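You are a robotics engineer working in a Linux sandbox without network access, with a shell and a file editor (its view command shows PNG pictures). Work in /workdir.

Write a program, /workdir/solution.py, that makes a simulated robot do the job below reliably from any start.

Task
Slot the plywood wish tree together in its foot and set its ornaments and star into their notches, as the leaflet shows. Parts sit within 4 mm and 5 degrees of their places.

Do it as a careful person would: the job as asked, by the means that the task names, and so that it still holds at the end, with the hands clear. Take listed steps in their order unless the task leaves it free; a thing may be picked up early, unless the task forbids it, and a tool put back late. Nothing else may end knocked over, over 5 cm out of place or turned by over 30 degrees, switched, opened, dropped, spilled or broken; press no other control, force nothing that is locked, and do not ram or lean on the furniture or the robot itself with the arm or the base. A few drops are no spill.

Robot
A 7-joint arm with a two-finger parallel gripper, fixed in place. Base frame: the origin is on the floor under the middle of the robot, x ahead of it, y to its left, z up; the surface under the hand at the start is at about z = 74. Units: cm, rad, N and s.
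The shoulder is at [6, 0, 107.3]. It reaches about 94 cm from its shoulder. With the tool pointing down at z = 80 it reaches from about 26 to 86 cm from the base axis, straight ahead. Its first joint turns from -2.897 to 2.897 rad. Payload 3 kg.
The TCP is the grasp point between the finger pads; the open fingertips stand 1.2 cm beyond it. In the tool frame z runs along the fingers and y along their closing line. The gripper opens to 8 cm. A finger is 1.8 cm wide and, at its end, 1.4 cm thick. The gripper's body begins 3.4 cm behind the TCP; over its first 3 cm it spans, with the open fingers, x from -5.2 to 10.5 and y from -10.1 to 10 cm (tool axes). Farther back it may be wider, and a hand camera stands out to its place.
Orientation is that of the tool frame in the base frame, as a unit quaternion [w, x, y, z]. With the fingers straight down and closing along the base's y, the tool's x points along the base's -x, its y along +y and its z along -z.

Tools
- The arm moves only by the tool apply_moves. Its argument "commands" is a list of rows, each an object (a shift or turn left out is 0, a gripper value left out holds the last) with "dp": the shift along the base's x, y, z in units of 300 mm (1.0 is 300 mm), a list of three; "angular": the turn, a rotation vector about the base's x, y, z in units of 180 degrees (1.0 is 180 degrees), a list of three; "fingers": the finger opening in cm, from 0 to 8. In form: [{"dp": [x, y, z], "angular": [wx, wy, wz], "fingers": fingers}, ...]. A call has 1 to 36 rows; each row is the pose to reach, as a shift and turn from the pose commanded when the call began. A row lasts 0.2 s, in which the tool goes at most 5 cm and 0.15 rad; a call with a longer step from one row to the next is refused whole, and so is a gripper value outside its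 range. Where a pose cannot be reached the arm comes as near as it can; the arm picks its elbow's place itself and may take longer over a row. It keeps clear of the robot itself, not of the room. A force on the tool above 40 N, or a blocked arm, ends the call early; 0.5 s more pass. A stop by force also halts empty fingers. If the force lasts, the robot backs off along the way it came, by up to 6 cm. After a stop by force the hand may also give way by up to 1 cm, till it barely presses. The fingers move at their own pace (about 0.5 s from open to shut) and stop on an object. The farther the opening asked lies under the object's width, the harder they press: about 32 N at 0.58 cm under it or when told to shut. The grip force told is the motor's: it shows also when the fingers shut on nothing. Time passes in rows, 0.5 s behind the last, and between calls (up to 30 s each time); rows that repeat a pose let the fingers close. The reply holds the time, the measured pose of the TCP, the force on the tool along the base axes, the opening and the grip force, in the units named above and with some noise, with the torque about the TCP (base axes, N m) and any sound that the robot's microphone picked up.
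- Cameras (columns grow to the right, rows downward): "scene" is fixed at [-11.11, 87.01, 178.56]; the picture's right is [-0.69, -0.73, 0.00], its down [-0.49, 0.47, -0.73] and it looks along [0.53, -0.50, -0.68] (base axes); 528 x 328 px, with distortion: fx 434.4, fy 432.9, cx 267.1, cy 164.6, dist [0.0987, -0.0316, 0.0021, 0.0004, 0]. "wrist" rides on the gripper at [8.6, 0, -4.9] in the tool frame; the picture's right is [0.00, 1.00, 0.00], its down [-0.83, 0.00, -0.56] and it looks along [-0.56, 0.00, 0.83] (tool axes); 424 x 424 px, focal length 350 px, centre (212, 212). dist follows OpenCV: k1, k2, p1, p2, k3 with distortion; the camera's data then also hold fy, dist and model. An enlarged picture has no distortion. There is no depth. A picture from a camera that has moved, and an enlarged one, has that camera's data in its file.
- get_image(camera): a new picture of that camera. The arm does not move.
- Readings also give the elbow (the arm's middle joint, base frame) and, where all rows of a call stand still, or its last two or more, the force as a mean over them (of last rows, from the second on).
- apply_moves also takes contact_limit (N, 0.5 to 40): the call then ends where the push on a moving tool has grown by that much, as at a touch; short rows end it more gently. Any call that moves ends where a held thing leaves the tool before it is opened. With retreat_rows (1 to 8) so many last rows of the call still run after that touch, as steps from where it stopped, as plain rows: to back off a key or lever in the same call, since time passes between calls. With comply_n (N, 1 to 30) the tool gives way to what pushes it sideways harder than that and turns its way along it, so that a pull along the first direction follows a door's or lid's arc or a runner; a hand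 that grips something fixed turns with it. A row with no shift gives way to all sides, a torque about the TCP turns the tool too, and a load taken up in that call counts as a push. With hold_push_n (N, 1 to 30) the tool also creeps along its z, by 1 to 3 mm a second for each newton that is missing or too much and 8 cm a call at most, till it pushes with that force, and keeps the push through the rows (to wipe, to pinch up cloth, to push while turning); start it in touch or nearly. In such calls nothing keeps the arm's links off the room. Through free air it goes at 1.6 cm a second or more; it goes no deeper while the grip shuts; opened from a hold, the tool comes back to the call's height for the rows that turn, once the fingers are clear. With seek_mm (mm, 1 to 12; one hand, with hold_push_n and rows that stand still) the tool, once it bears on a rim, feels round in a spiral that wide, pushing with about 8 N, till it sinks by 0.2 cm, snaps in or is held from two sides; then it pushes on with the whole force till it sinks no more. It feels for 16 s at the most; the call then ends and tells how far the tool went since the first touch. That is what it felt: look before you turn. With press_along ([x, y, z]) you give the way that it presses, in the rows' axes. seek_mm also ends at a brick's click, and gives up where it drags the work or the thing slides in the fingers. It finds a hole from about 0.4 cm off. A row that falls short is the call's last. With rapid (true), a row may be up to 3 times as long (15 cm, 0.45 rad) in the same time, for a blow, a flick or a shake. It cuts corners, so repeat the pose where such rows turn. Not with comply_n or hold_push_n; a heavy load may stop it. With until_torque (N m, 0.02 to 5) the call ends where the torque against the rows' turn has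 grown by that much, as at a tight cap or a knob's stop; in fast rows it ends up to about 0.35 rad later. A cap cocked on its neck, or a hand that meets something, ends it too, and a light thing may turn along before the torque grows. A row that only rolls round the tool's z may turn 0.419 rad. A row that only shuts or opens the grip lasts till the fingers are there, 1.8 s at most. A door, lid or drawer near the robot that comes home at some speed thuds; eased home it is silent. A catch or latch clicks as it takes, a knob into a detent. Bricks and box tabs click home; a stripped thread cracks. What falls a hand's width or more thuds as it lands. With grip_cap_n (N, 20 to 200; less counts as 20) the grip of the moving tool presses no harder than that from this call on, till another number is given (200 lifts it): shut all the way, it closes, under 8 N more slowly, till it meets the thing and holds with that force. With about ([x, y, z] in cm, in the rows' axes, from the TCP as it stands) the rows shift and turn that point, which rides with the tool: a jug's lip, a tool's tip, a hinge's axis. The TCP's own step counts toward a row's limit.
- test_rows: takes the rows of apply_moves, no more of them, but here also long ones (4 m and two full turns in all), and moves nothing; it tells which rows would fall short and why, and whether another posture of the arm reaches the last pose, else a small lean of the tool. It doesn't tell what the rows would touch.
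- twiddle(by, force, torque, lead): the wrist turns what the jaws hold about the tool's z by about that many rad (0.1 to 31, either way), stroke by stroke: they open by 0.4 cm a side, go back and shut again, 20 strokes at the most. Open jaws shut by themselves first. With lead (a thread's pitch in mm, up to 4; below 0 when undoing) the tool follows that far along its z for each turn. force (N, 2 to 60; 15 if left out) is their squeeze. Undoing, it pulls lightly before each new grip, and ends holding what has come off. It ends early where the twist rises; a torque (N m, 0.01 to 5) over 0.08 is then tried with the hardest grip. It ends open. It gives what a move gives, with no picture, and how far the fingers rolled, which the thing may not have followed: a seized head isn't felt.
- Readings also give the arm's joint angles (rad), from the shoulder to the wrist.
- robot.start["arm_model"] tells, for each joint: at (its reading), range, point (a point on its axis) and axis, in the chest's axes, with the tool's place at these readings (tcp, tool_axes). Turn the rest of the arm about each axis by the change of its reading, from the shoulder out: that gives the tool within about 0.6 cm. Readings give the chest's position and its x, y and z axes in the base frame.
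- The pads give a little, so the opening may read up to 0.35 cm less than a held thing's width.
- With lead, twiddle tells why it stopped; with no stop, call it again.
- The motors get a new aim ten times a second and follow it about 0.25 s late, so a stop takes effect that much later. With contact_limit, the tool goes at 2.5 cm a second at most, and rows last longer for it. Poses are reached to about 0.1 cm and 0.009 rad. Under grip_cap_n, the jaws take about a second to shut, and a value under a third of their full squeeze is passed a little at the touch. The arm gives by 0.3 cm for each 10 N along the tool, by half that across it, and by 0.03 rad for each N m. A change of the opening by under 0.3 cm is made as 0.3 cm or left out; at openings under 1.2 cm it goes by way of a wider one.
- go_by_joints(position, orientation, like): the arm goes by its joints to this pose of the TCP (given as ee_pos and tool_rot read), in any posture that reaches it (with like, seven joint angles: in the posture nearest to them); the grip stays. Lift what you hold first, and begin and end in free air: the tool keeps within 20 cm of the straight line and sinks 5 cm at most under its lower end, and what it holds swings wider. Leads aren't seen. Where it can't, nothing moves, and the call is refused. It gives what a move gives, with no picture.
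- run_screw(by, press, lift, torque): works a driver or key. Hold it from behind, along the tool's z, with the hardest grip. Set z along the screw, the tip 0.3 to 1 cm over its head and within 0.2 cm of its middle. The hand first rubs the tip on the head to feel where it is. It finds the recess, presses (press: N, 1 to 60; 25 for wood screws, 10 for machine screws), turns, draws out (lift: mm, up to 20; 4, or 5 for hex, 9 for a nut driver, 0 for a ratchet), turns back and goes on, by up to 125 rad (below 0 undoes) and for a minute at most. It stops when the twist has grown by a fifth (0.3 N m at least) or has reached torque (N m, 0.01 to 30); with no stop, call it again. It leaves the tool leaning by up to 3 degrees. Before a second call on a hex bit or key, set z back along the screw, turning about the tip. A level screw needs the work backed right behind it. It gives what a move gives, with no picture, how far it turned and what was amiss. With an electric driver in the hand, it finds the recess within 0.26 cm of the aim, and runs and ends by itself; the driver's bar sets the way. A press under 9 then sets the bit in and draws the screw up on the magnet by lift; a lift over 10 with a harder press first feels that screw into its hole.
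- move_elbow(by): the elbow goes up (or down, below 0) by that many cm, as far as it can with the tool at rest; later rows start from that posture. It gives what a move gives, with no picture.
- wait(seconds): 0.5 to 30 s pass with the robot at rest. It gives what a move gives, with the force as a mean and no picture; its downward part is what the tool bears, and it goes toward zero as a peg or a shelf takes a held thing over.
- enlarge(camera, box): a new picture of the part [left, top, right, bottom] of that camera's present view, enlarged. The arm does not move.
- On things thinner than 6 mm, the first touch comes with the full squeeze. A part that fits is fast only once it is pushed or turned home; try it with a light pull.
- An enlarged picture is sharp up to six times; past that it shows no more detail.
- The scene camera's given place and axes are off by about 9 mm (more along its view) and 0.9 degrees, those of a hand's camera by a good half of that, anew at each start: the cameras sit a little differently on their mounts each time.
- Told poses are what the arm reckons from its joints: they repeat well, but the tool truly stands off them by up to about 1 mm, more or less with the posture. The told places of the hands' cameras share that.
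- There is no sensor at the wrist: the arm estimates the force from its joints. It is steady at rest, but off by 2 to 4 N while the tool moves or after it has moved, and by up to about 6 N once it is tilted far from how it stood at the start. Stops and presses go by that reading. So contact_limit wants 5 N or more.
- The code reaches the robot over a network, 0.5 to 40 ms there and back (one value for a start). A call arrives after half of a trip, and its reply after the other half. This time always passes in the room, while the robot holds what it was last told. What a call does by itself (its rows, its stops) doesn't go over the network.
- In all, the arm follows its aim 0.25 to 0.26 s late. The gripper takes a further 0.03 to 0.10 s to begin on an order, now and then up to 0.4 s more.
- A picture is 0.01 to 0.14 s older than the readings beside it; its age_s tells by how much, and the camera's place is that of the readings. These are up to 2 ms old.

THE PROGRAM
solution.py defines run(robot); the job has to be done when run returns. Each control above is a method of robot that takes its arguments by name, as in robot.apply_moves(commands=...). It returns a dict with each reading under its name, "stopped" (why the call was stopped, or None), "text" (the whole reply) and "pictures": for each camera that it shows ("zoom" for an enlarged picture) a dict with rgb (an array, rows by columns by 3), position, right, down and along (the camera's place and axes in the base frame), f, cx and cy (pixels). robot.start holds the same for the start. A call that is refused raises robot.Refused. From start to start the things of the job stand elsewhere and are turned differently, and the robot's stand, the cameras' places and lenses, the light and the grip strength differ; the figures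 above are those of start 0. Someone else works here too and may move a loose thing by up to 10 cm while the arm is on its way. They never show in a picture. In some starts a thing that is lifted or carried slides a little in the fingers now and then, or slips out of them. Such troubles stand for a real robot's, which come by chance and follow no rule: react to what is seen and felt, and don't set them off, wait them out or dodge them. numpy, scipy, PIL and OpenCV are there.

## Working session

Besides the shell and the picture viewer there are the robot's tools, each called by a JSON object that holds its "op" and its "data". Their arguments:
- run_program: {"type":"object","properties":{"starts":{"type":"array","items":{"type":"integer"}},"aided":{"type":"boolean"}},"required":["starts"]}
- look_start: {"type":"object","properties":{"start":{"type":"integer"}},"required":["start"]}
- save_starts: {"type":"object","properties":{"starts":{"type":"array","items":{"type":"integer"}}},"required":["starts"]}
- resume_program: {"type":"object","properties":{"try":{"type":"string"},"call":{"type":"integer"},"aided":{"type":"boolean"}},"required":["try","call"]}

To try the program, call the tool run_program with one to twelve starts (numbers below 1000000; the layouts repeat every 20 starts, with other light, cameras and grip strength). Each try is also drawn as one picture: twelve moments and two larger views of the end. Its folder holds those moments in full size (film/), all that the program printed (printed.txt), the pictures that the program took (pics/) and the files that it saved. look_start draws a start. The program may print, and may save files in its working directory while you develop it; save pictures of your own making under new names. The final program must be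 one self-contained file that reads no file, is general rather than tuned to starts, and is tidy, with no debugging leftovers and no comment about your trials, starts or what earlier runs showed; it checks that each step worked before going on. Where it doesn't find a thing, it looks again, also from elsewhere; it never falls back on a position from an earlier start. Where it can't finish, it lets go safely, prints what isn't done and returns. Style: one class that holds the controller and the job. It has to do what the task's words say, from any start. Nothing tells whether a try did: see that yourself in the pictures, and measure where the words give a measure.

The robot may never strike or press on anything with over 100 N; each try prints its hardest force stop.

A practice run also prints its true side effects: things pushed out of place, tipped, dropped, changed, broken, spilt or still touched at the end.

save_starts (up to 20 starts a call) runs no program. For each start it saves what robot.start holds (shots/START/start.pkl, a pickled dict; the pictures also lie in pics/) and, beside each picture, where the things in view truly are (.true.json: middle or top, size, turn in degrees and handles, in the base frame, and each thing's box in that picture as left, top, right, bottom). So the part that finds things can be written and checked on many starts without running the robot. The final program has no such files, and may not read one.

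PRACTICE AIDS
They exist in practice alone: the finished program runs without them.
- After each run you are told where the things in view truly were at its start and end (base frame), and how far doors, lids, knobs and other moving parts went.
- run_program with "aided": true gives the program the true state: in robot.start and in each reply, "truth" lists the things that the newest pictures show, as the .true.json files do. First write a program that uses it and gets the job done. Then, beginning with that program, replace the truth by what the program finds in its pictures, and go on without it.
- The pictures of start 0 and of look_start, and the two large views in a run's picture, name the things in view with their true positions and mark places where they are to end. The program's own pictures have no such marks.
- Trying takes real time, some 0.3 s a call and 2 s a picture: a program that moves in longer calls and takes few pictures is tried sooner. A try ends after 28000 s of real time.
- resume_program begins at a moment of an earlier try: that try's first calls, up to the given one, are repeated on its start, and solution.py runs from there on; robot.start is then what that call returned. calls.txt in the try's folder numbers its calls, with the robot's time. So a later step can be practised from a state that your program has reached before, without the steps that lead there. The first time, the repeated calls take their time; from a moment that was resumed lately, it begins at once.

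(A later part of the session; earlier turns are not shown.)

```bash
cd /workdir && cat dev/p0_arm.py dev/p2_vision.py
```

```text
class NoWay(RuntimeError):
    """The arm cannot get to a pose, or not in the posture that it has."""


class WishTree:
    """The controller and the job. A step that fails raises RuntimeError and is taken up again."""

    def __init__(self, robot):
        self.robot, self.reading = robot, robot.start
        self.aim = self.tool()
        self.opening = 8.0

        model = robot.start['arm_model']
        chest = pose(robot.start['chest position'], np.transpose(robot.start['chest axes']))
        self.rest_angles = np.array(model['at'])
        self.joint_axes = np.array(model['axis']) @ chest[:3, :3].T
        self.joint_points = apply(chest, model['point'])
        self.rest_tool = chest @ pose(model['tcp'], np.transpose(model['tool_axes']))
        self.joint_limits = np.transpose(model['range']) + [[0.12], [-0.12]]
        self.joint_limits[0, 3] = 0.72  # Below this the elbow is all but straight.
        self.shoulder, self.least_bend = self.joint_points[0], WRIST_BENDS[0]
        self.hand_cloud = np.vstack([apply(place, shape.cloud) for shape, place in HAND])

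        self.camera_in_tool = inverse(self.aim) @ self.camera_pose(robot.start['pictures']['wrist'])
        self.camera_error = np.eye(4)
        self.table, self.table_tint = 74.0, None
        self.random = np.random.default_rng(0)

        self.things, self.overview, self.foot, self.site = [], [], None, None
        self.held = self.in_hand = self.grip = None
        self.trouble_spot, self.tree_in_doubt = None, False
        self.homes, self.tried_grips = {}, []
        self.steps = [[SimpleNamespace(kind=kind, offset=offset, gates=gates, on_tree=True,
                                       part=None, checked=False)
                       for kind, offset, gates in step] for step in STEPS]
        self.seats = list(chain(*self.steps))

    # ------------------------------------------------------------------ the arm

    def tool(self):
        w, x, y, z = self.reading['tool_rot']
        return pose(self.reading['ee_pos'], Rotation.from_quat([x, y, z, w]).as_matrix())

    def azimuth(self, point):
        return bearing(point - self.shoulder)

    def stance(self, tool):
        """A tool pose as position, lean from straight down, and heading within the wrist's range."""
        axis = np.cross(-UP, tool[:3, 2])
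        lean = axis / (np.linalg.norm(axis) + 1e-9) * np.arccos(np.clip(-tool[2, 2], -1, 1))
        middle = self.azimuth(tool[:3, 3]) + np.pi / 4
        return np.r_[tool[:3, 3], lean, middle + wrap(bearing(rotation_matrix(-lean) @ -tool[:3, 0]) - middle)]

    def awkwardness(self, tool):
        """How far the hand is turned from looking away from the robot."""
        return abs(self.stance(tool)[6] - self.azimuth(tool[:3, 3]) - 0.3)

    def forward(self, angles):
        """The tool's pose at these joint angles, and each joint's axis and a point on it."""
        frame, axes, points = np.eye(4), [], []
        for angle, axis, point in zip(angles - self.rest_angles, self.joint_axes, self.joint_points):
            axes.append(frame[:3, :3] @ axis)
            points.append(apply(frame, point))
            rotation = rotation_matrix(axis * angle)
            frame = frame @ pose(point - rotation @ point, rotation)
        return frame @ self.rest_tool, axes, points

    def posture(self, tool):
        """Plain joint angles that reach the pose with room to spare, or None."""
        ahead = self.azimuth(tool[:3, 3])
        slack = 0.06 * bool(self.held)  # A part seldom sits in the fingers quite as planned.
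        limits = self.joint_limits + [[-slack], [slack]]
        angles = np.clip([ahead, 0.2, 0, 1.8, 0, 1.0, ahead - self.stance(tool)[6]], *limits)
        for _ in range(40):
            frame, axes, points = self.forward(angles)
            miss = np.r_[(tool - frame)[:3, 3] / 30, rotation_vector(tool[:3, :3] @ frame[:3, :3].T)]
            if np.linalg.norm(miss) < 0.002:
                return angles if angles[5] > self.least_bend - 3 * slack else None
            slopes = np.c_[np.cross(axes, frame[:3, 3] - points) / 30, axes]
            step = slopes @ np.linalg.solve(slopes.T @ slopes + 0.001 * np.eye(6), miss)
            angles = np.clip(angles + step * min(1, 0.4 / np.abs(step).max()), *limits)
        return None

    def gap(self, points, padding, others):
        """The least distance between padded points and the things; 3 cm and more count alike."""
        least = 3.0
        for thing in others:
            local = apply(inverse(thing.pose), points)
            beyond = np.abs(local[:, 2]) - thing.shape.half
            near = (beyond < 4) & (np.abs(local - thing.shape.centre).max(1) < thing.shape.radius + 4)
            if near.any():
                sides = np.c_[outline_distance(thing.shape, local[near]), beyond[near]]
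                distance = np.linalg.norm(np.maximum(sides, 0), axis=1) + np.minimum(sides.max(1), 0)
                least = min(least, (distance - padding[near]).min())
        return least

    def hand_points(self, opening, load=None):
        """Points in the tool frame on the hand and on a load that it holds, and the padding of each."""
        clouds = [apply(finger.pose, FINGER.cloud) for finger in self.fingers(np.eye(4), opening)]
        if load:
            clouds.append(apply(self.in_hand, load.shape.cloud))
        points = np.vstack([self.hand_cloud, *clouds])
        return points, PADDING * (np.arange(len(points)) < len(self.hand_cloud))

    def clearance(self, tool, opening, spared=(), load=None):
        """How far the hand and its load keep off the table and all but the spared things."""
        points, padding = self.hand_points(opening, load)
        points = apply(tool, points)
        others = [thing for thing in self.things if thing is not load and not among(thing, spared)]
        return min((points[:, 2] - padding).min() - self.table, self.gap(points, padding, others))

    def line(self, start, goal, pace=4.0, short=False):
        """Poses, one a row, that ease from one pose to the other at up to `pace` cm a row.

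        The hand turns within the wrist's range or, if so told, the short way round.
        """
        first = self.stance(start)
        change = self.stance(goal) - first
        if short:
            change[6] = wrap(change[6])
        turning = np.linalg.norm(change[3:6]) + abs(change[6])
        count = int(np.ceil(np.pi / 2 * max(np.linalg.norm(change[:3]) / pace, turning / 0.13, 1e-3)))
        stances = first + change * (1 - np.cos(np.arange(1, count + 1) * np.pi / count))[:, None] / 2
        return [pose(s[:3], rotation_matrix(s[3:6])) @ turn('z', s[6]) @ DOWNWARD for s in stances]

    def rows(self, poses):
        """The poses as the robot's rows: shifts and turns from the pose last commanded."""
        rows, turned = [], np.zeros(3)
        for target in poses:
            short = rotation_vector(target @ inverse(self.aim)) / np.pi
            long = short * (1 - 2 / (np.linalg.norm(short) + 1e-9))
            turned = min(short, long, key=lambda vector: np.linalg.norm(vector - turned))
            rows.append({'dp': ((target - self.aim)[:3, 3] / 30).tolist(), 'angular': turned.tolist(),
                         'fingers': self.opening})
        return rows

    def arrive(self, goal):
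        """Takes in the reply to a move; raises if the arm was stopped, fell short or lost its load."""
        off, stopped = inverse(goal) @ self.tool(), self.reading['stopped']
        astray = np.linalg.norm(off[:3, 3]) > 1.0 or np.linalg.norm(rotation_vector(off)) > 0.06
        self.aim = self.tool() if stopped or astray else goal
        if self.held:
            if stopped:  # Let the fingers settle before they are read.
                self.reading = self.robot.apply_moves(commands=self.rows([self.aim] * 3))
            self.held.pose = self.tool() @ self.in_hand
            if self.reading['width'] < 0.4:
                self.lose(self.held)
        if stopped:
            raise RuntimeError(stopped)
        if astray:
            raise NoWay('the arm fell short of its pose')

    def follow(self, poses, rest=1):
        """Runs through the poses and rests at the last for so many rows."""
        poses = list(poses) + [poses[-1]] * rest
        for first in range(0, len(poses), 20):
            batch = poses[first:first + 20]
            self.reading = self.robot.apply_moves(commands=self.rows(batch))
            self.arrive(batch[-1])

    def move(self, goal, pace=1.0, rest=1):
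        self.follow(self.line(self.aim, goal, pace, short=True), rest)

    def feel(self, poses, **control):
        """Runs through the poses under one of the robot's force controls, and eases off where that ends."""
        self.reading = self.robot.apply_moves(commands=self.rows(poses), **control)
        self.reading = self.robot.apply_moves(commands=self.rows([shifted(self.aim, 0.6 * UP)] * 3))
        self.aim = self.tool()

    def set_fingers(self, opening):
        self.opening = float(opening)
        self.follow([self.aim], rest=3)

    def drawn_in(self, tool, extra):
        """The pose, drawn toward the shoulder as far as reaching it takes, and by `extra` more."""
        inward = np.append((self.shoulder - tool[:3, 3])[:2], 0)
        for distance in np.arange(0, np.linalg.norm(inward) - 32, 2.0):
            if self.posture(shifted(tool, inward / np.linalg.norm(inward) * distance)) is not None:
                return shifted(tool, inward / np.linalg.norm(inward) * (distance + extra))
        return tool

    def routes(self, goal):
        """Ways to the goal that keep clear of the known things, the plainest and lowest first."""
        opening = self.opening if self.held is None else self.reading['width']
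        ends = [self.aim, goal]
        end_gaps = [self.clearance(end, opening, load=self.held) for end in ends]

        def clear(first, last, growth):
            return all(self.clearance(tool, opening, load=self.held)
                       >= min(1.5, *(gap - 0.3 + growth * np.linalg.norm((tool - end)[:3, 3])
                                     for gap, end in zip(end_gaps, ends)))
                       for tool in self.line(first, last, pace=2.5))

        if clear(*ends, 0.1):
            yield self.line(*ends)
        for extra, asides, growth in ((0, 1, 0.1), (5, 1, 0.1), (0, 9, 0.06), (12, 1, 0.1), (0, 9, 0.01)):
            for height in (10, 15, 20, 26, 32, 38, 44):
                corners = []
                for end in ends:
                    rise = UP * max(0, self.table + height - end[2, 3])
                    options = (self.drawn_in(shifted(end, rise + aside), extra) for aside in SIDEWAYS[:asides])
                    corners += islice((corner for corner in options if clear(end, corner, growth)), 1)
                if len(corners) == 2 and clear(*corners, growth):
                    yield self.line(self.aim, corners[0]) + self.line(*corners) + self.line(corners[1], goal)

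    def in_reach(self, poses):
        reply = self.robot.test_rows(commands=self.rows([poses[k] for k in thin_out(len(poses), 30)]))
        return 'fall short' not in reply['text']

    def perch(self, azimuth, heading, pitch=0.7):
        """A pose high over the table's near part, where the arm is free and at its ease."""
        return (pose(self.shoulder * (1, 1, 0)) @ turn('z', azimuth) @ pose((39, 0, self.table + 44))
                @ turn('z', heading - azimuth) @ turn('y', CAMERA_PITCH - pitch) @ DOWNWARD)

    def rise(self):
        """Takes the hand up into free air, by a way that the arm's present posture allows."""
        above = self.perch(self.azimuth(self.aim[:3, 3]), self.stance(self.aim)[6])
        lifted = (shifted(self.aim, UP * (self.table + height - self.aim[2, 3]) + aside)
                  for height, aside in product((44, 36, 30), SIDEWAYS))
        for goal in chain([above], lifted):
            for route in islice(self.routes(goal), 2):
                if self.in_reach(route):
                    return self.follow(route)
        raise NoWay('no way up into free air')

    def unwind(self, goal):
        """Takes the arm high up, and there by its joints into the plainest posture over the goal."""
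        with suppress(NoWay):
            self.rise()
        start, ahead = np.array(self.reading['joint angles']), self.azimuth(goal[:3, 3])
        plain = np.clip([ahead, -0.45, 0, 2.3, 0, 1.0, ahead - self.stance(goal)[6]], *self.joint_limits)
        shares = np.linspace(0, 1, int(np.abs(plain - start).max() / 0.5) + 2)[1:, None]
        for arch in 0, 0.3, 0.6:
            postures = start + shares * (plain - start) - arch * np.sin(np.pi * shares) * np.eye(7)[3]
            tools = [self.forward(angles)[0] for angles in postures]
            if all(tool[2, 3] > min(self.table + 35, self.aim[2, 3])
                   and self.clearance(tool, 8, load=self.held) > 2.5 for tool in tools):
                with suppress(self.robot.Refused):
                    for angles, tool in zip(postures, tools):
                        x, y, z, w = Rotation.from_matrix(tool[:3, :3]).as_quat()
                        self.reading = self.robot.go_by_joints(position=tool[:3, 3].tolist(),
                                                               orientation=[w, x, y, z], like=angles.tolist())
                        self.arrive(tool)
                return

    def travel(self, goal, then=()):
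        """Goes to the goal round the known things, in a posture that also reaches the poses `then`."""
        angles = self.reading['joint angles']
        twisted = not self.held and (abs(angles[2]) > 1.0 or angles[5] < 0.1)
        for attempt in range(3):
            if attempt or twisted:
                self.unwind(goal)
            route = next((way for way in islice(self.routes(goal), 10) if self.in_reach(way + list(then))), None)
            if route:
                with suppress(NoWay):
                    return self.follow(route, rest=2)
        raise NoWay('found no free way for the arm')

    # ------------------------------------------------------------------ seeing

    def camera_pose(self, picture):
        axes = np.c_[picture['right'], picture['down'], picture['along']]
        return pose(picture['position'], Rotation.from_matrix(axes).as_matrix())

    def make_view(self, picture):
        """A wrist picture with what is needed to measure in it."""
        camera = self.camera_pose(picture)
        tool = camera @ inverse(self.camera_in_tool)
        rgb = cv2.GaussianBlur(picture['rgb'].astype(np.float32), (0, 0), 0.6)
        if self.table_tint is None:
            codes = colour_code(rgb).reshape(-1, 3)
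            self.table_tint = np.median(codes[(codes > (0.06, 0.06, 4.2)).all(1), :2], axis=0)
        return SimpleNamespace(rgb=rgb, camera=camera, tool=tool, f=picture['f'],
                               centre=np.array([picture['cx'], picture['cy']]) - 0.5,
                               fingers=self.fingers(tool, self.reading['width']))

    def fingers(self, tool, opening):
        side = pose((0, opening / 2, 0), [[0, 0, 1], [1, 0, 0], [0, 1, 0]])
        return [SimpleNamespace(shape=FINGER, pose=tool @ turn('z', angle) @ side) for angle in (0, np.pi)]

    def eye(self, view):
        return view.camera @ self.camera_error

    def project(self, view, points):
        seen = apply(inverse(self.eye(view)), points)
        return view.centre + view.f * seen[..., :2] / np.maximum(seen[..., 2:], 0.1)

    def rays(self, view, pixels):
        return np.c_[(pixels - view.centre) / view.f, np.ones(len(pixels))] @ self.eye(view)[:3, :3].T

    def visible(self, view, points, own):
        """Which points lie in the picture with no other known thing in front of them."""
        pixels = self.project(view, points)
        seen = ((pixels > 5) & (pixels < np.array(view.rgb.shape[1::-1]) - 6)).all(1)
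        for other in self.things + view.fingers:
            local = inverse(other.pose)
            origin = apply(local, self.eye(view)[:3, 3])
            ray = apply(local, points) - origin
            passing = np.linalg.norm(np.cross(ray, other.shape.centre - origin), axis=1)
            if other is not own and (passing < (other.shape.radius + 1) * np.linalg.norm(ray, axis=1)).any():
                faces = (other.shape.half + 0.12) * np.array([[-1], [1]])
                enter, leave = np.clip((faces - origin[2]) / (ray[:, 2] + 1e-9), 0, 1)
                within = origin + np.linspace(enter, leave, 7)[..., None] * ray
                seen &= (enter == leave) | (outline_distance(other.shape, within) > 0.04).all(0)
        return seen

    def codes(self, view):
        """The view's colour codes less those of the table."""
        codes = colour_code(view.rgb) - np.append(self.table_tint, 0).astype(np.float32)
        table = np.abs(codes[..., :2]).max(-1) < 0.05
        codes[..., 2] -= np.median(codes[table, 2] if table.mean() > 0.1 else codes[..., 2])
        return codes

    def find_edges(self, thing, view, reach):
        """Looks up to `reach` to both sides of the thing's outline for the edge of its face.

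        Gives the outline points in sight, their normals in the picture, the edge's offset along
        these in pixels (NaN where there is none) and the pixels per cm; None if too little shows.
        """
        shape = thing.shape
        sight = apply(inverse(thing.pose), self.eye(view)[:3, 3]) - shape.centre
        if abs(sight[2]) < 0.2 * np.linalg.norm(sight):
            return None

        def on_face(points, side=np.sign(sight[2])):
            return apply(thing.pose, np.c_[points, np.full(len(points), side * shape.half)])

        deep = shape.inner[outline_distance(shape, shape.inner) < -min(reach, 0.1 * shape.radius)]
        inner = on_face(deep[thin_out(len(deep), 300)])
        inner = inner[self.visible(view, inner, thing)]
        chosen = np.flatnonzero(self.visible(view, on_face(shape.rim - 0.08 * shape.normals), thing))
        if len(inner) < 8 or len(chosen) < 15:
            return None
        chosen = chosen[thin_out(len(chosen), 300)]
        rim, normals = shape.rim[chosen], shape.normals[chosen]
        points = on_face(rim)
        pixels = self.project(view, points)
        along = self.project(view, on_face(rim + 0.01 * normals[:, ::-1] * (-1, 1))) - pixels
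        along /= np.linalg.norm(along, axis=1, keepdims=True) + 1e-9
        outward = along[:, ::-1] * (1, -1) * -np.sign(sight[2])
        scale = view.f / np.linalg.norm(sight)

        tolerance = np.array(COLOURS[thing.kind][1])
        codes = colour_code(sample(view.rgb, self.project(view, inner)[None])[0])
        hues = shades(thing.kind)[:, None, :2] + self.table_tint
        fitting = likeness(codes[:, :2], hues, np.maximum(tolerance[:2], 0.15)).max(0) > 0.15
        if fitting.mean() < 0.25:
            return points, outward, np.full(len(points), np.nan), scale
        nearest = np.linalg.norm(points[:, None] - inner[fitting], axis=-1).argsort(1)[:, :15]
        colour = np.median(codes[fitting][nearest], axis=1, keepdims=True)

        span = max(reach * scale, 2.5)
        step = max(1.0, span / 16)
        offsets = np.arange(-np.ceil(span / step) - 3, np.ceil(span / step) + 4) * step
        line = pixels[:, None] + offsets[:, None] * outward[:, None]

        def scan(line):
            profile = np.mean([sample(view.rgb, line + side * along[:, None]) for side in (-1, 0, 1)], axis=0)
            codes = colour_code(profile)
            change = (((codes[:, 4:-2] - codes[:, 2:-4]) / tolerance) ** 2).sum(-1)
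            return profile, likeness(codes, colour, tolerance * (1, 1, 1.5)), change / (change + 1.5)

        profile, alike, sharp = scan(line)
        score = (alike[:, :-6] + alike[:, 1:-5]) / 2 * sharp * (1 - 0.3 * np.abs(offsets[3:-3]) / span)
        if COLOURS[thing.kind] is WOOD:
            # A block's side wall looks like its top, so the top's edge needs the wall's edge behind it.
            wall = ((self.project(view, on_face(rim, -np.sign(sight[2]))) - pixels) * outward).sum(1)
            behind = scan(line + (wall[:, None] * outward)[:, None])[2]
            score *= np.where(((wall > 1) & (wall < 2 * span + 2))[:, None], behind, 1)
        best = score.argmax(1)

        window = profile[np.arange(len(best))[:, None], best[:, None] + np.arange(1, 7)]
        opponent = window @ np.array([[1, 0, 0.12], [-1, 1, 0.12], [0, -1, 0.12]])
        departure = np.linalg.norm(opponent - opponent[:, :1], axis=-1)
        departure /= departure.max(1, keepdims=True) + 1e-6
        after = np.maximum((departure > 0.5).argmax(1), 1)
        low, high = (departure[np.arange(len(best)), after + k] for k in (-1, 0))
        found = offsets[best + after] + step * (0.5 - low) / np.maximum(high - low, 1e-6)
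        return points, outward, np.where(score.max(1) > 0.12, found, np.nan), scale

    def fit(self, group, views, freedom, axes=np.eye(3), reach=0.8):
        """Moves the things, as one body, till their outlines lie on the edges in the views.

        Gives the share of the visible outline that was matched.
        """
        pivot = middle_of(group[0])
        frame = np.kron(np.eye(2), axes)
        stiffness = frame @ np.diag(np.power(freedom, -2.0)) @ frame.T
        moved, quality = np.zeros(6), 0.0
        for span in np.maximum(reach * np.array([1, 1, 0.6, 0.35, 0.2, 0.1, 0.05]), 0.06):
            rows, shown = [np.zeros((0, 9))], 0
            for view in views:
                eye = self.eye(view)
                for edges in filter(None, (self.find_edges(thing, view, span) for thing in group)):
                    points, outward, miss, scale = edges
                    seen = apply(inverse(eye), points)
                    slope = np.c_[outward, -(outward * seen[:, :2]).sum(1) / seen[:, 2]]
                    slope = slope @ eye[:3, :3].T * view.f / seen[:, 2:]
                    limits = np.tile([max(0.4, 0.012 * scale), span * scale], (len(miss), 1))
                    rows.append(np.c_[slope, np.cross(points - pivot, slope), miss, limits][np.isfinite(miss)])
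                    shown += len(miss)
            rows = np.vstack(rows)
            if len(rows) < 12:
                return 0.0
            slopes, (misses, noise, window) = rows[:, :6], rows[:, 6:].T
            step = np.zeros(6)
            for narrowing in (0.6, 0.4, 0.25, 0.15):
                width = np.maximum(2 * noise, narrowing * window)
                weighted = slopes.T * 0.15 / noise ** 2 / (1 + ((misses - slopes @ step) / width) ** 2) ** 2
                step = np.linalg.solve(weighted @ slopes + stiffness, weighted @ misses - stiffness @ moved)
            motion = pose(pivot + step[:3], rotation_matrix(step[3:])) @ pose(-pivot)
            moved, pivot = moved + step, pivot + step[:3]
            for thing in group:
                thing.pose = motion @ thing.pose
            quality = (np.abs(misses - slopes @ step) < 3 * noise).sum() / shown
        return quality

    def in_sight(self, thing, view):
        edges = self.find_edges(thing, view, 0.1)
        return edges is not None and len(edges[0]) > 0.2 * min(300, len(thing.shape.rim))

    def solve_camera(self, foot, sightings, top, play):
        """Finds how the camera truly sits on the hand, and the table's height; gives the misfit.

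        A sighting is the camera's told pose, the foot's pose in it, and how doubtful that is. The foot's
        top is known to lie at the height `top`, give or take `play`.
        """
        start = level(foot.pose, top - foot.shape.half)

        def unpack(x):
            return pose(x[:3], rotation_matrix(x[3:6])), shifted(start, x[6:9]) @ turn('z', x[9])

        def misfit(x):
            error, place = unpack(x)
            gaps = [(inverse(place) @ camera @ error @ seen, doubt) for camera, seen, doubt in sightings]
            return np.concatenate([x[:6] / (0.6, 0.6, 1.2, 0.01, 0.01, 0.01), [x[8] / play],
                                   *(np.r_[gap[:3, 3] / 0.06, rotation_vector(gap) / 0.002] / doubt
                                     for gap, doubt in gaps)])

        solution = least_squares(misfit, np.zeros(10), loss='soft_l1', f_scale=1.5)
        self.camera_error, foot.pose = unpack(solution.x)
        self.table = foot.pose[2, 3] - foot.shape.half
        return np.sqrt(np.mean(solution.fun ** 2))

    def guess_poses(self, kind, hues, view, resting, near=None, taken=()):
        """Poses at which the kind's outline covers one of the hues in the view, the best first."""
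        shape, eye = SHAPES[kind], self.eye(view)[:3, 3]
        colour = likeness(self.codes(view), hues[:, None, None], COLOURS[kind][1]).max(0).astype(np.float32)
        for other in taken:
            rim = np.c_[other.shape.outline, np.zeros(len(other.shape.outline))]
            both = [self.project(view, apply(other.pose, rim + (0, 0, z * other.shape.half))) for z in (-1, 1)]
            cv2.fillPoly(colour, [np.clip(both[0], -999, 999).astype(np.int32)], 0)
            cv2.fillPoly(colour, [np.clip(both[1], -999, 999).astype(np.int32)], 0)
        seeds = np.argwhere(cv2.blur(colour, (3, 3)) > 0.6)[:, ::-1]
        if len(seeds) < 20:
            return []
        random = self.random
        rim = thin_out(len(shape.rim), 50)
        margin = min(0.25 + 0.03 * shape.radius, 0.6) * shape.normals[rim]
        probes = np.vstack([shape.rim[rim] - margin, shape.inner[thin_out(len(shape.inner), 30)],
                            shape.rim[rim] + margin]) - shape.centre[:2]
        signs = np.where(np.arange(len(probes)) < len(probes) - len(rim), 1 / 80, -1 / 65)
        low, high = np.array([(-np.inf, np.inf)] * 3 + list(resting)).T

        def place(guesses):
            turns = Rotation.from_euler('ZXZ', guesses[:, 2:5]).as_matrix()
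            depth = ((shape.outline - shape.centre[:2]) @ turns[:, 2, :2].T).min(0)
            face = shape.half * np.where(turns[:, 2, 2] > 0.8, 1, 0)
            height = self.table + guesses[:, 5] - depth + shape.half * np.abs(turns[:, 2, 2]) + face
            rays = self.rays(view, guesses[:, :2])
            centres = eye + rays * ((height - eye[2]) / np.minimum(rays[:, 2], -0.02))[:, None]
            return turns, centres

        count = 20000 if resting is FALLEN else 6000
        guesses = np.c_[seeds[random.integers(len(seeds), size=count)], random.uniform(-np.pi, np.pi, count),
                        random.uniform(low[3:], high[3:], (count, 3))]
        if resting is FALLEN:
            guesses[::2, 3] *= 0.15
        for spread in (1, 0.6, 0.35, 0.2, 0):
            turns, centres = place(guesses)
            points = centres[:, None] + probes @ turns[:, :, :2].transpose(0, 2, 1)
            scores = sample(colour, self.project(view, points)) @ signs
            if near is not None:
                scores -= np.linalg.norm(centres[:, :2] - near[0][:2], axis=1) > near[1]
            order = np.argsort(-scores)
            if spread:
                cells = np.round(np.c_[centres[:, :2] / shape.radius * 3, guesses[:, 2] + guesses[:, 4]][order])
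                kept = order[np.sort(np.unique(cells, axis=0, return_index=True)[1])[:40]]
                pixel = 0.15 * shape.radius * view.f / np.linalg.norm(centres[kept] - eye, axis=1)
                jitter = np.c_[pixel, pixel, np.tile([0.2, 0.15, 0.2, 0.5], (len(kept), 1))] * spread
                trials = guesses[kept] + jitter * random.normal(size=(60, len(kept), 6))
                guesses = np.clip(np.vstack([guesses[kept], *trials]), low, high)
        poses = []
        for k in order[scores[order] > max(0.15, 0.6 * scores.max())][:600]:
            facing = np.sign(turns[k, :, 2] @ (eye - centres[k]))
            found = pose(centres[k], turns[k]) @ pose(-shape.centre - (0, 0, facing * shape.half))
            if all(np.linalg.norm(centres[k] - centre) > 0.5 * shape.radius
                   or abs(turns[k, :, 0] @ across) < 0.9 for _, centre, across in poses):
                poses.append((found, centres[k], turns[k, :, 0]))
        return [found for found, _, _ in poses[:4]]

    def detect(self, kind, view, resting, near=None):
        """The best match of the kind in the view that is not a thing known already, or None."""
        freedom = FREE if resting is FALLEN else UPRIGHT if resting is STANDING else ON_TABLE
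        taken = [thing for thing in self.things
                 if COLOURS[thing.kind] == COLOURS[kind] or (kind, thing.kind) == ('parcel', 'leaflet')]
        best = None
        palettes = [shades(kind)] + [GREY] * (kind == 'parcel')
        for guess in chain(*(self.guess_poses(kind, hues, view, resting, near, taken) for hues in palettes)):
            thing = new_thing(kind, guess)
            thing.quality = self.fit([thing], [view], freedom, reach=0.25 + 0.05 * thing.shape.radius)
            rim = apply(thing.pose, np.c_[thing.shape.rim, np.full(len(thing.shape.rim), thing.shape.half)])
            if self.visible(view, rim, thing).mean() > 0.45 and (best is None or thing.quality > best.quality):
                best = thing
        return best
```

```bash
cd /workdir && sed -n 1,500p dev/p3_job.py
```

```text
    # ------------------------------------------------------------------ looking about

    def prospect(self, tool):
        """What the camera would see from a pose of the open hand, less the picture itself."""
        start = self.robot.start['pictures']['wrist']
        return SimpleNamespace(rgb=start['rgb'], camera=tool @ self.camera_in_tool, f=start['f'],
                               centre=np.array([start['cx'], start['cy']]), fingers=self.fingers(tool, 8))

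    def snap(self, *things, margin=1.5):
        """A wrist picture, enlarged to show the things."""
        if things:
            lens = self.prospect(self.tool())
            size = len(lens.rgb)
            points = np.vstack([apply(thing.pose, thing.shape.cloud[::7]) for thing in things])
            pixels = np.clip(self.project(lens, points), 0, size)
            distance = np.linalg.norm(points - lens.camera[:3, 3], axis=1).mean()
            side = int(max(np.ptp(pixels, axis=0).max() + 2 * margin * lens.f / distance, size / 5))
            if side < 0.95 * size:
                left, top = np.clip((pixels.min(0) + pixels.max(0) - side) / 2, 0, size - side).astype(int).tolist()
                reply = self.robot.enlarge(camera='wrist', box=[left, top, left + side, top + side])
                return self.make_view(reply['pictures']['zoom'])
        return self.make_view(self.robot.get_image(camera='wrist')['pictures']['wrist'])

    def viewpoint(self, point, heading, pitch, distance):
        """The pose of the hand from which the camera looks at the point; a pitch of 0 is straight down."""
        axes = turn('z', heading) @ turn('y', CAMERA_PITCH - pitch) @ DOWNWARD
        camera = axes @ self.camera_in_tool
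        return shifted(axes, point - distance * camera[:3, 2] - camera[:3, 3])

    def look_from(self, tools):
        """Takes the empty hand to the first of the poses that is free, and opens it out of the camera's way."""
        tool = next((tool for tool in tools if self.feasible([tool], 8, least=2.5)), None)
        if tool is None:
            raise NoWay('found no place to look from')
        self.travel(tool)
        if self.opening < 8:
            self.set_fingers(8)

    def look_at(self, point, heading, pitch, distance):
        """Brings the camera to look at the point, from as near the wanted side as is free."""
        toward_front = np.copysign(1, wrap(self.azimuth(point) - heading))
        changes = sorted(product((0, 0.25, 0.5, 0.9, -0.5), (0, 0.2, -0.2, 0.4, -0.4, -0.6), (0, 6, 14)),
                         key=lambda change: np.abs(change) @ (4, 3, 0.1))
        self.look_from(self.viewpoint(point, heading + toward_front * swing, pitch - steeper, distance + farther)
                       for swing, steeper, farther in changes)

    def look_at_face(self, part, avoid=()):
        """Brings the camera to where most of the part's face shows, but not to where the views were taken."""
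        middle, shape = middle_of(part), part.shape
        rim = shape.rim[thin_out(len(shape.rim), 40)]

        def merit(tool):
            view = self.prospect(tool)
            sight = view.camera[:3, 3] - middle
            frontal = sight @ part.pose[:3, 2] / np.linalg.norm(sight)
            points = apply(part.pose, np.c_[rim, np.full(len(rim), np.sign(frontal) * shape.half)])
            tried = any(np.linalg.norm((view.camera - old.camera)[:3, 3]) < 13 for old in avoid)
            effort = np.linalg.norm(sight) / 3 + np.linalg.norm(self.stance(tool)[3:] - self.stance(self.aim)[3:])
            return self.visible(view, points, part).mean() * min(abs(frontal), 0.6) - 0.025 * effort - tried

        self.look_from(sorted((self.viewpoint(middle, heading, pitch, distance + shape.radius)
                               for heading, pitch, distance
                               in product(np.arange(16) * np.pi / 8, (0.3, 0.6, 0.85, 1.1), (20, 28))),
                              key=merit, reverse=True))

    def facing(self, direction, point):
        """The heading along or against the direction that looks away from the robot at the point."""
        ahead = self.azimuth(point) + 0.15
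        return ahead + wrap(2 * (bearing(direction) - ahead)) / 2

    def lookouts(self, middle, spread):
        """Pictures of the table's far and near part from high up, ever farther to both sides of an azimuth."""
        for swing, pitch in product(sorted(np.arange(spread, -spread - 0.1, -0.5), key=abs), (0.7, 0.3)):
            if abs(middle + swing) < 2.1:
                with suppress(NoWay):
                    self.look_from([self.perch(middle + swing, middle + swing, pitch)])
                    yield self.snap()

    def looks_round(self, spot):
        """Pictures of a spot from ever more sides; no two rounds take quite the same."""
        for swing, pitch in ((0, 0.45), (0.9, 0.45), (-0.9, 0.45), (1.8, 0.6), (0.4, 0.9), (-0.4, 0.9), (-1.8, 0.6)):
            with suppress(NoWay):
                heading = self.azimuth(spot) + swing + self.random.uniform(-0.2, 0.2)
                self.look_at(np.append(spot[:2], self.table), heading, pitch, 40)
                yield self.snap()

    def of_kind(self, *kinds):
        return [thing for thing in self.things if thing.kind in kinds]

    def forget(self, *things):
        self.things = [thing for thing in self.things if not among(thing, things)]

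    def wanted(self, kind):
        """How many parts of the kind are not accounted for."""
        return sum(seat.kind == kind for seat in self.seats) - len(self.of_kind(kind))

    def best_match(self, kind, views, resting, near=None, least=0.65):
        matches = [self.detect(kind, view, resting, near or (self.shoulder, 100)) for view in views]
        return max((m for m in matches if m and m.quality > least), key=lambda m: m.quality, default=None)

    def measure_foot(self, foot, view):
        """Fits the foot, taking care that its long slot is not mistaken for the short one."""
        trials = [new_thing('foot', foot.pose @ turn('z', angle)) for angle in (0, np.pi / 2)]
        self.forget(foot)
        for trial in trials:
            self.fit([trial], [view], FREE, reach=1.5)
            trial.quality = self.fit([trial], [view], FREE, reach=0.3)
        self.things.append(foot)
        return max(trials, key=lambda trial: trial.quality)

    def feel_top(self, foot):
        """The height of the foot's top as the shut fingertips find it."""
        spots = apply(foot.pose, [(x, y, foot.shape.half + TIP[1]) for x, y in product((-4, 4), repeat=2)])
        for spot, swing in product(sorted(spots, key=np.linalg.norm), (0, 0.8, -0.8, 1.5)):
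            tool = pose(spot) @ turn('z', self.azimuth(spot) + swing) @ DOWNWARD
            if self.feasible([tool, shifted(tool, 4 * UP)], 0, [foot], 1.5):
                self.opening = 0.0
                self.travel(shifted(tool, 4 * UP), then=[tool])
                if not self.touch_down(tool, 0.9, 4):
                    raise RuntimeError('the fingertips did not meet the foot')
                return self.aim[2, 3] - 4 - TIP[1]
        raise NoWay('found no place to touch the foot')

    def calibrate(self, foot):
        """Looks at the foot from several sides and touches it, to place both it and the camera exactly."""
        sightings = []
        for swing, pitch, distance in ((0, 0.6, 28), (0.8, 0.8, 28), (0, 0.1, 28), (-0.7, 0.8, 28), (0, 1.1, 26)):
            self.look_at(foot.pose[:3, 3] + UP, self.azimuth(foot.pose[:3, 3]) + swing, pitch, distance)
            view = self.snap(foot, margin=2.5)
            seen = self.measure_foot(foot, view)
            if seen.quality < 0.7:
                return False
            if sightings and seen.pose[:3, 0] @ foot.pose[:3, 0] < 0:
                seen.pose = seen.pose @ turn('z', np.pi)
            foot.pose = seen.pose
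            sightings.append((view.camera, inverse(self.eye(view)) @ seen.pose, 1 + 20 * (1 - seen.quality)))
        return (self.solve_camera(foot, sightings, self.table + 2 * foot.shape.half, 1.0) < 2
                and self.solve_camera(foot, sightings, self.feel_top(foot), 0.005) < 2)

    def add_part(self, part):
        """Notes a part, and the holder under it if it is a panel that stands upright."""
        self.things.append(part)
        if part.kind in PANELS and part.pose[2, 1] > 0.98:
            place = level(part.pose, self.table + SHAPES['holder'].half)
            self.forget(*(holder for holder in self.of_kind('holder')
                          if np.linalg.norm((holder.pose - place)[:3, 3]) < 7))
            part.stand = new_thing('holder', place)
            self.things.append(part.stand)

    def examine(self, hint):
        """Looks closely at what may be a part, from two sides, and notes the part if it is one."""
        middle, normal, radius = middle_of(hint), hint.pose[:3, 2], hint.shape.radius
        heading, pitch = (self.facing(normal, middle), 0.8) if abs(normal[2]) < 0.5 else (self.azimuth(middle), 0.4)
        views = []
        self.things.append(hint)
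        try:
            for swing in (0.45, -0.45):
                self.look_at(middle, heading + swing, pitch, 17 + 1.7 * radius)
                views.append(self.snap(hint, margin=3))
        finally:
            self.forget(hint)
        trials = [hint, *filter(None, (self.detect(hint.kind, view, FALLEN, (middle, radius + 3)) for view in views))]
        for trial in trials:
            trial.quality = self.fit([trial], views, FREE, reach=0.1 * radius + 0.3)
        part = max(trials, key=lambda trial: trial.quality)
        if part.quality > 0.6:
            heights = apply(part.pose, np.c_[part.shape.outline, np.zeros(len(part.shape.outline))])[:, 2]
            if np.abs(heights - self.table - PLY / 2).max() < 0.35:
                part.pose = level(part.pose @ FACES[int(part.pose[2, 2] < 0)], self.table + PLY / 2)
            self.add_part(part)

    def read_rack(self, hint):
        """Looks at a rack from its front and notes it and the ornaments that stand in it."""
        middle = hint.pose[:3, 3]
        self.look_at(middle + UP, self.facing(hint.pose[:3, 1], middle), 0.85, 33)
        view = self.snap()
        racks = [self.best_match(kind, [view], FLAT, (middle, 8), least=0.55)
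                 for kind in RACK_SLOTS if not self.of_kind(kind)]
        rack = max(filter(None, racks), key=lambda match: match.quality ** 2 * match.shape.radius, default=None)
        if rack:
            self.things.append(rack)
            view = self.snap(rack)
            for x in RACK_SLOTS[rack.kind]:
                trials = [new_thing(kind, rack.pose @ pose((x, 0, -0.1)) @ SIDE_ON)
                          for kind in ORNAMENTS if self.wanted(kind)]
                for trial in trials:
                    trial.quality, trial.stand = self.fit([trial], [view], IN_SLOT, reach=0.4), rack
                self.things += sorted((t for t in trials if t.quality > 0.65), key=lambda t: t.quality)[-1:]

    def find_racks(self, view):
        for kind in RACK_SLOTS:
            hint = not self.of_kind(kind) and self.best_match(kind, [view], FLAT, least=0.65)
            if hint:
                self.read_rack(hint)

    def follow_stands(self, view):
        """Measures again the racks and holders that the view shows; a rack that has gone is forgotten."""
        for stand in self.of_kind('holder', *RACK_SLOTS):
            group = [stand] + [thing for thing in self.things if thing.stand is stand]
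            before = [thing.pose for thing in group]
            edges = self.find_edges(stand, view, 0.1)
            if edges and len(edges[0]) > 200 and self.fit(group, [view], SWUNG, reach=2.0) < 0.55:
                for thing, place in zip(group, before):
                    thing.pose = place
                if stand.kind in RACK_SLOTS and self.fit(group, [view], NUDGED, reach=0.3) < 0.3:
                    self.forget(*group)

    def find_leaflet(self, foot, views):
        """Notes the leaflet that stands by the foot; it takes several views to tell it from a pale wall."""
        self.forget(*self.of_kind('leaflet'))
        trials = [new_thing('leaflet', guess) for view in views
                  for guess in self.guess_poses('leaflet', shades('leaflet'), view, LEANING, (foot.pose[:3, 3], 45))]
        for trial, reach in product(trials, (3.0, 1.0)):
            trial.quality = self.fit([trial], views, ON_TABLE, reach=reach)
        self.things += sorted((t for t in trials if t.quality > 0.55), key=lambda t: t.quality)[-1:]

    def survey(self):
        """Finds the foot, the leaflet and the parts in their holders and racks."""
        self.things = []
        self.move(shifted(self.aim, UP * max(0, self.table + 44 - self.aim[2, 3])), pace=4)
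        matches = (self.best_match('foot', [view], FLAT, least=0.7)
                   for view in self.lookouts(self.azimuth(self.aim[:3, 3]), 2.0))
        foot = next(filter(None, matches), None)
        if foot is None:
            raise RuntimeError('the foot is not to be seen')
        self.things.append(foot)
        self.overview = list(self.lookouts(self.azimuth(foot.pose[:3, 3]), 0.5))
        views = self.overview[::2]
        self.things += filter(None, [self.best_match(kind, views, STANDING, least=0.4) for kind in PANELS])
        self.find_leaflet(foot, views)
        if not self.calibrate(foot):
            raise RuntimeError('the foot did not stay where it was seen')
        self.foot, self.site = foot, foot.pose[:3, 3]
        self.find_leaflet(foot, views)
        for hint in self.of_kind(*PANELS):
            self.forget(hint)
            if self.fit([hint], views, UPRIGHT, reach=1.0) > 0.7:
                self.add_part(hint)
            else:
                self.examine(hint)
        for view in self.overview[::-1]:
            self.find_racks(view)

    def search_seat(self, seat):
        """Looks whether a missing part has landed in or on a seat."""
        place = self.seat_pose(seat)
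        self.look_at_face(new_thing(seat.kind, place))
        trials = [new_thing(seat.kind, shifted(place, height * UP)) for height in np.arange(0, seat.gates[0], 1.4)]
        view = self.snap(*trials, margin=3)
        for trial in trials:
            trial.quality = self.fit([trial], [view], FREE, reach=1.0)
        part = max(trials, key=lambda trial: trial.quality)
        if part.quality > 0.6:
            self.things.append(part)
            self.judge(seat, part)

    def search(self, kind):
        """Looks for a missing part, first where the last trouble was and then all over the table."""
        spot = self.foot.pose[:3, 3] if self.trouble_spot is None else self.trouble_spot
        for seat in self.seats:
            near = np.linalg.norm((self.seat_pose(seat)[:3, 3] - spot)[:2]) < 4
            if seat.kind == kind and not seat.part and near and self.wanted(kind):
                self.search_seat(seat)
        near_views = self.looks_round(spot)
        middle = self.foot.pose[:3, 3]
        views = chain(islice(near_views, 3), self.lookouts(self.azimuth(middle), 1.0), near_views,
                      self.looks_round(middle))
        while self.wanted(kind):
            view = next(views, None)
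            if view is None:
                self.turn_anyhow(1.6)
                raise RuntimeError(f'a {kind} is not to be found')
            self.follow_stands(view)
            self.find_racks(view)
            hint = self.wanted(kind) and self.best_match(kind, [view], FALLEN, least=0.35)
            if hint:
                with suppress(NoWay):
                    self.examine(hint)

    # ------------------------------------------------------------------ the tree

    def tree(self):
        return [self.foot] + [seat.part for seat in self.seats if seat.part]

    def seat_pose(self, seat):
        return self.foot.pose @ seat.offset if seat.on_tree else seat.offset

    def set_tree(self, place):
        self.foot.pose = place
        for seat in self.seats:
            if seat.part:
                seat.part.pose = self.seat_pose(seat)

    def fit_tree(self, views, freedom, reach):
        """Measures where the tree stands; leaves it where it was and gives False if it does not match.

        Till the second panel holds it, the first may lean to either side in its slot.
        """
        before, tree, fits = self.foot.pose, self.tree(), []
        for lean in (0, 0.05, -0.05) if len(tree) == 2 else (0,):
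            self.set_tree(level(before, self.table + self.foot.shape.half))
            tree[-1].pose = tree[-1].pose @ turn('x', lean)
            fits.append((self.fit(tree, views, freedom, reach=reach) - abs(lean), self.foot.pose))
        quality, place = max(fits, key=lambda entry: entry[0])
        self.set_tree(place if quality > 0.55 else before)
        return quality > 0.55

    def inspect(self):
        """Looks at the tree between two branches and measures it."""
        middle = self.foot.pose[:3, 3]
        ahead = self.azimuth(middle) + 0.1
        heading = ahead + wrap(4 * (bearing(self.foot.pose[:3, 0]) + np.pi / 4 - ahead)) / 4
        self.look_at(middle + 7 * UP, heading, 0.9, 31)
        view = self.snap(*self.tree())
        self.tree_in_doubt = not (self.fit_tree([view], SWUNG, 1.5) and self.fit_tree([view], NUDGED, 0.5))
        if self.tree_in_doubt:
            raise RuntimeError('the tree is not where it was')

    def find_tree(self):
        """Finds the tree again after it may have been moved."""
        spot = self.foot.pose[:3, 3]
        for view in islice(self.looks_round(spot), 4):
            tree = self.tree()
            self.forget(*tree)
            hint = self.best_match('foot', [view], FLAT, (spot, 16), least=0.3)
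            self.things += tree
            places = [self.foot.pose] + [hint.pose @ turn('z', k * np.pi / 2) for k in range(4) if hint]
            ranked = []
            for place in places:
                self.set_tree(place)
                quality = self.fit(tree, [view], ON_TABLE, reach=1.5)
                twist = np.linalg.norm(rotation_vector(inverse(places[0]) @ self.foot.pose))
                ranked.append((quality - 0.01 * twist, self.foot.pose))
            quality, place = max(ranked, key=lambda entry: entry[0])
            self.set_tree(place if quality > 0.6 else places[0])
            if quality > 0.6:
                return self.inspect()
        raise RuntimeError('the tree is not to be found')

    def judge(self, seat, part):
        """Counts the seat as filled if the part, as measured, sits well within what is allowed."""
        place = self.seat_pose(seat)
        off = inverse(place @ FACES[int(place[:3, 0] @ part.pose[:3, 0] < 0)]) @ part.pose
        distance = np.linalg.norm(apply(off, part.shape.centre) - part.shape.centre)
        seat.checked = distance < 0.4 and np.linalg.norm(rotation_vector(off)) < np.radians(3.5)
        seat.part = part if seat.checked else None
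        if seat.checked:
            part.pose = place
        return seat.checked

    def check_seat(self, seat):
        """Makes sure that a part sits in its seat, looking from a second side if it seems not to."""
        part, views, seen = seat.part, [], None
        for _ in range(2):
            seat.part, part.pose = part, self.seat_pose(seat)
            self.look_at_face(part, avoid=views)
            views.append(self.snap(*self.tree()))
            self.tree_in_doubt = not self.fit_tree(views[-1:], NUDGED, 0.8)
            if self.tree_in_doubt:
                raise RuntimeError('the tree is not where it was')
            if self.fit([part], [self.snap(part)], IN_SEAT, reach=0.6) > 0.6:
                seen = part.pose
                if self.judge(seat, part):
                    return
        seat.part = None
        if seen is None:
            self.mislay(part)
        else:
            part.pose = seen
        raise RuntimeError(f'the {part.kind} does not sit in its place')

    def in_sweep(self, part, radius=11):
        """Whether the part reaches to where the tree sweeps as it turns."""
        cloud = apply(part.pose, part.shape.cloud)
        return np.linalg.norm((cloud - self.foot.pose[:3, 3])[:, :2], axis=1).min() < radius

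    def covers_foot(self, part):
        cloud = apply(part.pose, part.shape.cloud)
        return part.kind in PANELS and self.gap(cloud, np.zeros(len(cloud)), [self.foot]) < 0.5

    def doubt_tree(self):
        self.tree_in_doubt = True
        for seat in self.seats:
            seat.checked = False

    def turn_path(self, angle, shift):
        """Motions of the tree that turn it about its middle; it slides easily only while it turns."""
        middle = self.foot.pose[:3, 3]
        count = int(abs(angle) / 0.06) + 4
        angles = angle * (1 - np.cos(np.arange(1, count + 1) * np.pi / count)) / 2
        return [pose(middle + shift * min(1, 3.5 * abs(a) / (np.linalg.norm(shift) + 1e-9))) @ turn('z', a)
                @ pose(-middle) for a in angles]

    def roomy_shifts(self, angle):
        """The shifts with which the tree turns past its neighbours and stays near its site, the roomiest first."""
        tree, strayed = self.tree(), self.foot.pose[:3, 3] - self.site
        shifts = [shift for shift in SHIFTS if np.linalg.norm(strayed + shift) <= max(8, np.linalg.norm(strayed))]
        others = [thing for thing in self.things if not among(thing, tree)]
        cloud = np.vstack([apply(thing.pose, thing.shape.cloud[::3]) for thing in tree])
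        cloud = cloud[np.linalg.norm(cloud[:, :2] - self.foot.pose[:2, 3], axis=1) > 6.5]
        rooms = np.array([min(0.8, *(self.gap(apply(motion, cloud), np.zeros(len(cloud)), others)
                                     for motion in self.turn_path(angle, shift)[1::3])) for shift in shifts])
        return [shifts[k] for k in np.argsort(0.05 * np.linalg.norm(shifts, axis=1) - rooms)
                if rooms[k] > min(0.2, rooms.max() - 0.15)]

    def turning_hold(self, path):
        """A hold on the tree's top with which the hand can follow the path, or None."""
        handle = self.tree()[:3][-1]
        for tilt, face in product((0, 10, -10), FACES):
            grip = turning_grip(handle.shape.outline[:, 1].max(), tilt)
            tools = [motion @ handle.pose @ face @ grip.tool for motion in [np.eye(4)] + path]
            headings = [self.stance(tool)[6] for tool in tools]
            poses = [tools[0] @ pose((0, 0, -4)), tools[-1] @ pose((0, 0, -4))] + tools[::5]
            if np.abs(np.diff(headings)).max() < 1 and self.feasible(poses, grip.opening, [handle]):
                return handle, grip, face
        return None

    def turn_tree(self, angle, shift):
        """Turns the tree on the table; gives False if the hand cannot do so."""
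        hold = len(self.tree()) > 1 and self.turning_hold(self.turn_path(angle, shift))
        if not hold:
            return False
        handle, grip, face = hold
        self.doubt_tree()
        self.approach(handle, grip, face)
        self.close_on(handle, grip)
        start, before = self.aim, self.foot.pose
        try:
            self.follow([motion @ start for motion in self.turn_path(angle, shift)])
        finally:
            self.set_tree(self.aim @ inverse(start) @ before)
            self.let_go(grip)
        for part in self.of_kind(*OUTLINES):
            if not part.stand and not among(part, self.tree()) and self.in_sweep(part):
                self.mislay(part)
        self.inspect()
        return True

    def turn_anyhow(self, angle):
        """Turns the tree either way, to bring out what it hides."""
        if self.tree_in_doubt and len(self.tree()) > 1:
            self.find_tree()
        return any(self.turn_tree(way, shift) for way in (angle, -angle) for shift in self.roomy_shifts(way))

    # ------------------------------------------------------------------ choosing

    def feasible(self, tools, opening, spared=(), least=0.2):
        return (all(self.clearance(tool, opening, spared) > least for tool in tools)
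                and all(self.posture(tool) is not None for tool in tools))

    def room_to_take(self, part, grip, face, spared):
        """Whether the open hand can come down round the part and lift it."""
        tool = part.pose @ face @ grip.tool
        poses = tool, tool @ pose((0, 0, -2)), tool @ pose((0, 0, -4)), lifted(part.pose @ face, grip)
        return tool[2, 2] < -0.45 and self.feasible(poses, grip.opening, spared, -0.1)

    def tries(self, tool):
        """How often a part has been taken with the hand in much this pose; a second time means trouble."""
        return sum(np.abs(tool - tried)[:3, :3].max() < 0.1 and np.linalg.norm((tool - tried)[:3, 3]) < 1.5
                   for tried in self.tried_grips)

    def holds(self, parts):
        """The ways to take one of the parts if the tree is out of the way, the best first.

        Each is the part, the grip, and the side that the hand comes from.
        """
        found = []
        for part in parts:
            upright, spared = part.pose[2, 1], [part] + self.tree()
            for (rank, grip), face in product(enumerate(GRIPS[part.kind]), FACES):
                suited = upright < 0.94 if grip.shallow else upright > 0.5
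                if suited and self.room_to_take(part, grip, face @ grip.rock, spared):
                    tool = part.pose @ face @ grip.rock @ grip.tool
                    tight = not grip.shallow and self.clearance(tool, grip.opening, spared) < 0.08
                    cost = 20 * tight + rank + self.awkwardness(tool) + 30 * self.tries(tool)
                    found.append((cost, part, grip, face @ grip.rock))
        return [hold[1:] for hold in sorted(found, key=lambda hold: hold[0])]

    def rescue_grips(self, part):
        """Holds from above on a part that lies anyhow, the best first; they only serve to move it."""
        inner = np.c_[part.shape.inner, np.zeros(len(part.shape.inner))]
        highest = inner[apply(part.pose, inner)[:, 2].argmax()]
        pinches = [((x, y, 0), turn('z', np.radians(spin))[:3, 0], width) for x, y, spin, width in PINCHES[part.kind]]
        pinches.append((0.8 * highest + 0.2 * part.shape.centre, UP, PLY))
        pads = (0, 0), (0, 0.55), (0, -0.55), (0.45, 0.65), (-0.45, -0.65)
        found = []
        for (rank, (middle, line, width)), sign, share, (lean, aside) in product(
                enumerate(pinches), (1, -1), (1, 0.5, 0), pads):
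            line = sign * part.pose[:3, :3] @ line
            slope = np.arcsin(np.clip(line[2], -1, 1))
            skew = abs(slope) * (1 - share)
            axes = turn('z', bearing(line) - np.pi / 2) @ turn('x', slope * share) @ turn('y', lean) @ DOWNWARD
            tool = shifted(axes, apply(part.pose, middle)) @ pose((aside, 0, width / 2 * np.sin(skew) - 1.02))
            cost = rank / 2 + 2 * skew + abs(lean) + abs(aside) + 0.3 * self.awkwardness(tool)
            if skew < 0.5:
                grip = new_grip(inverse(part.pose) @ tool, width, min(8, width + 1), shallow=True)
                found.append((cost + 3 * self.tries(tool), grip))
        return (grip for _, grip in sorted(found, key=lambda entry: entry[0])
                if self.room_to_take(part, grip, FACES[0], ()))
```

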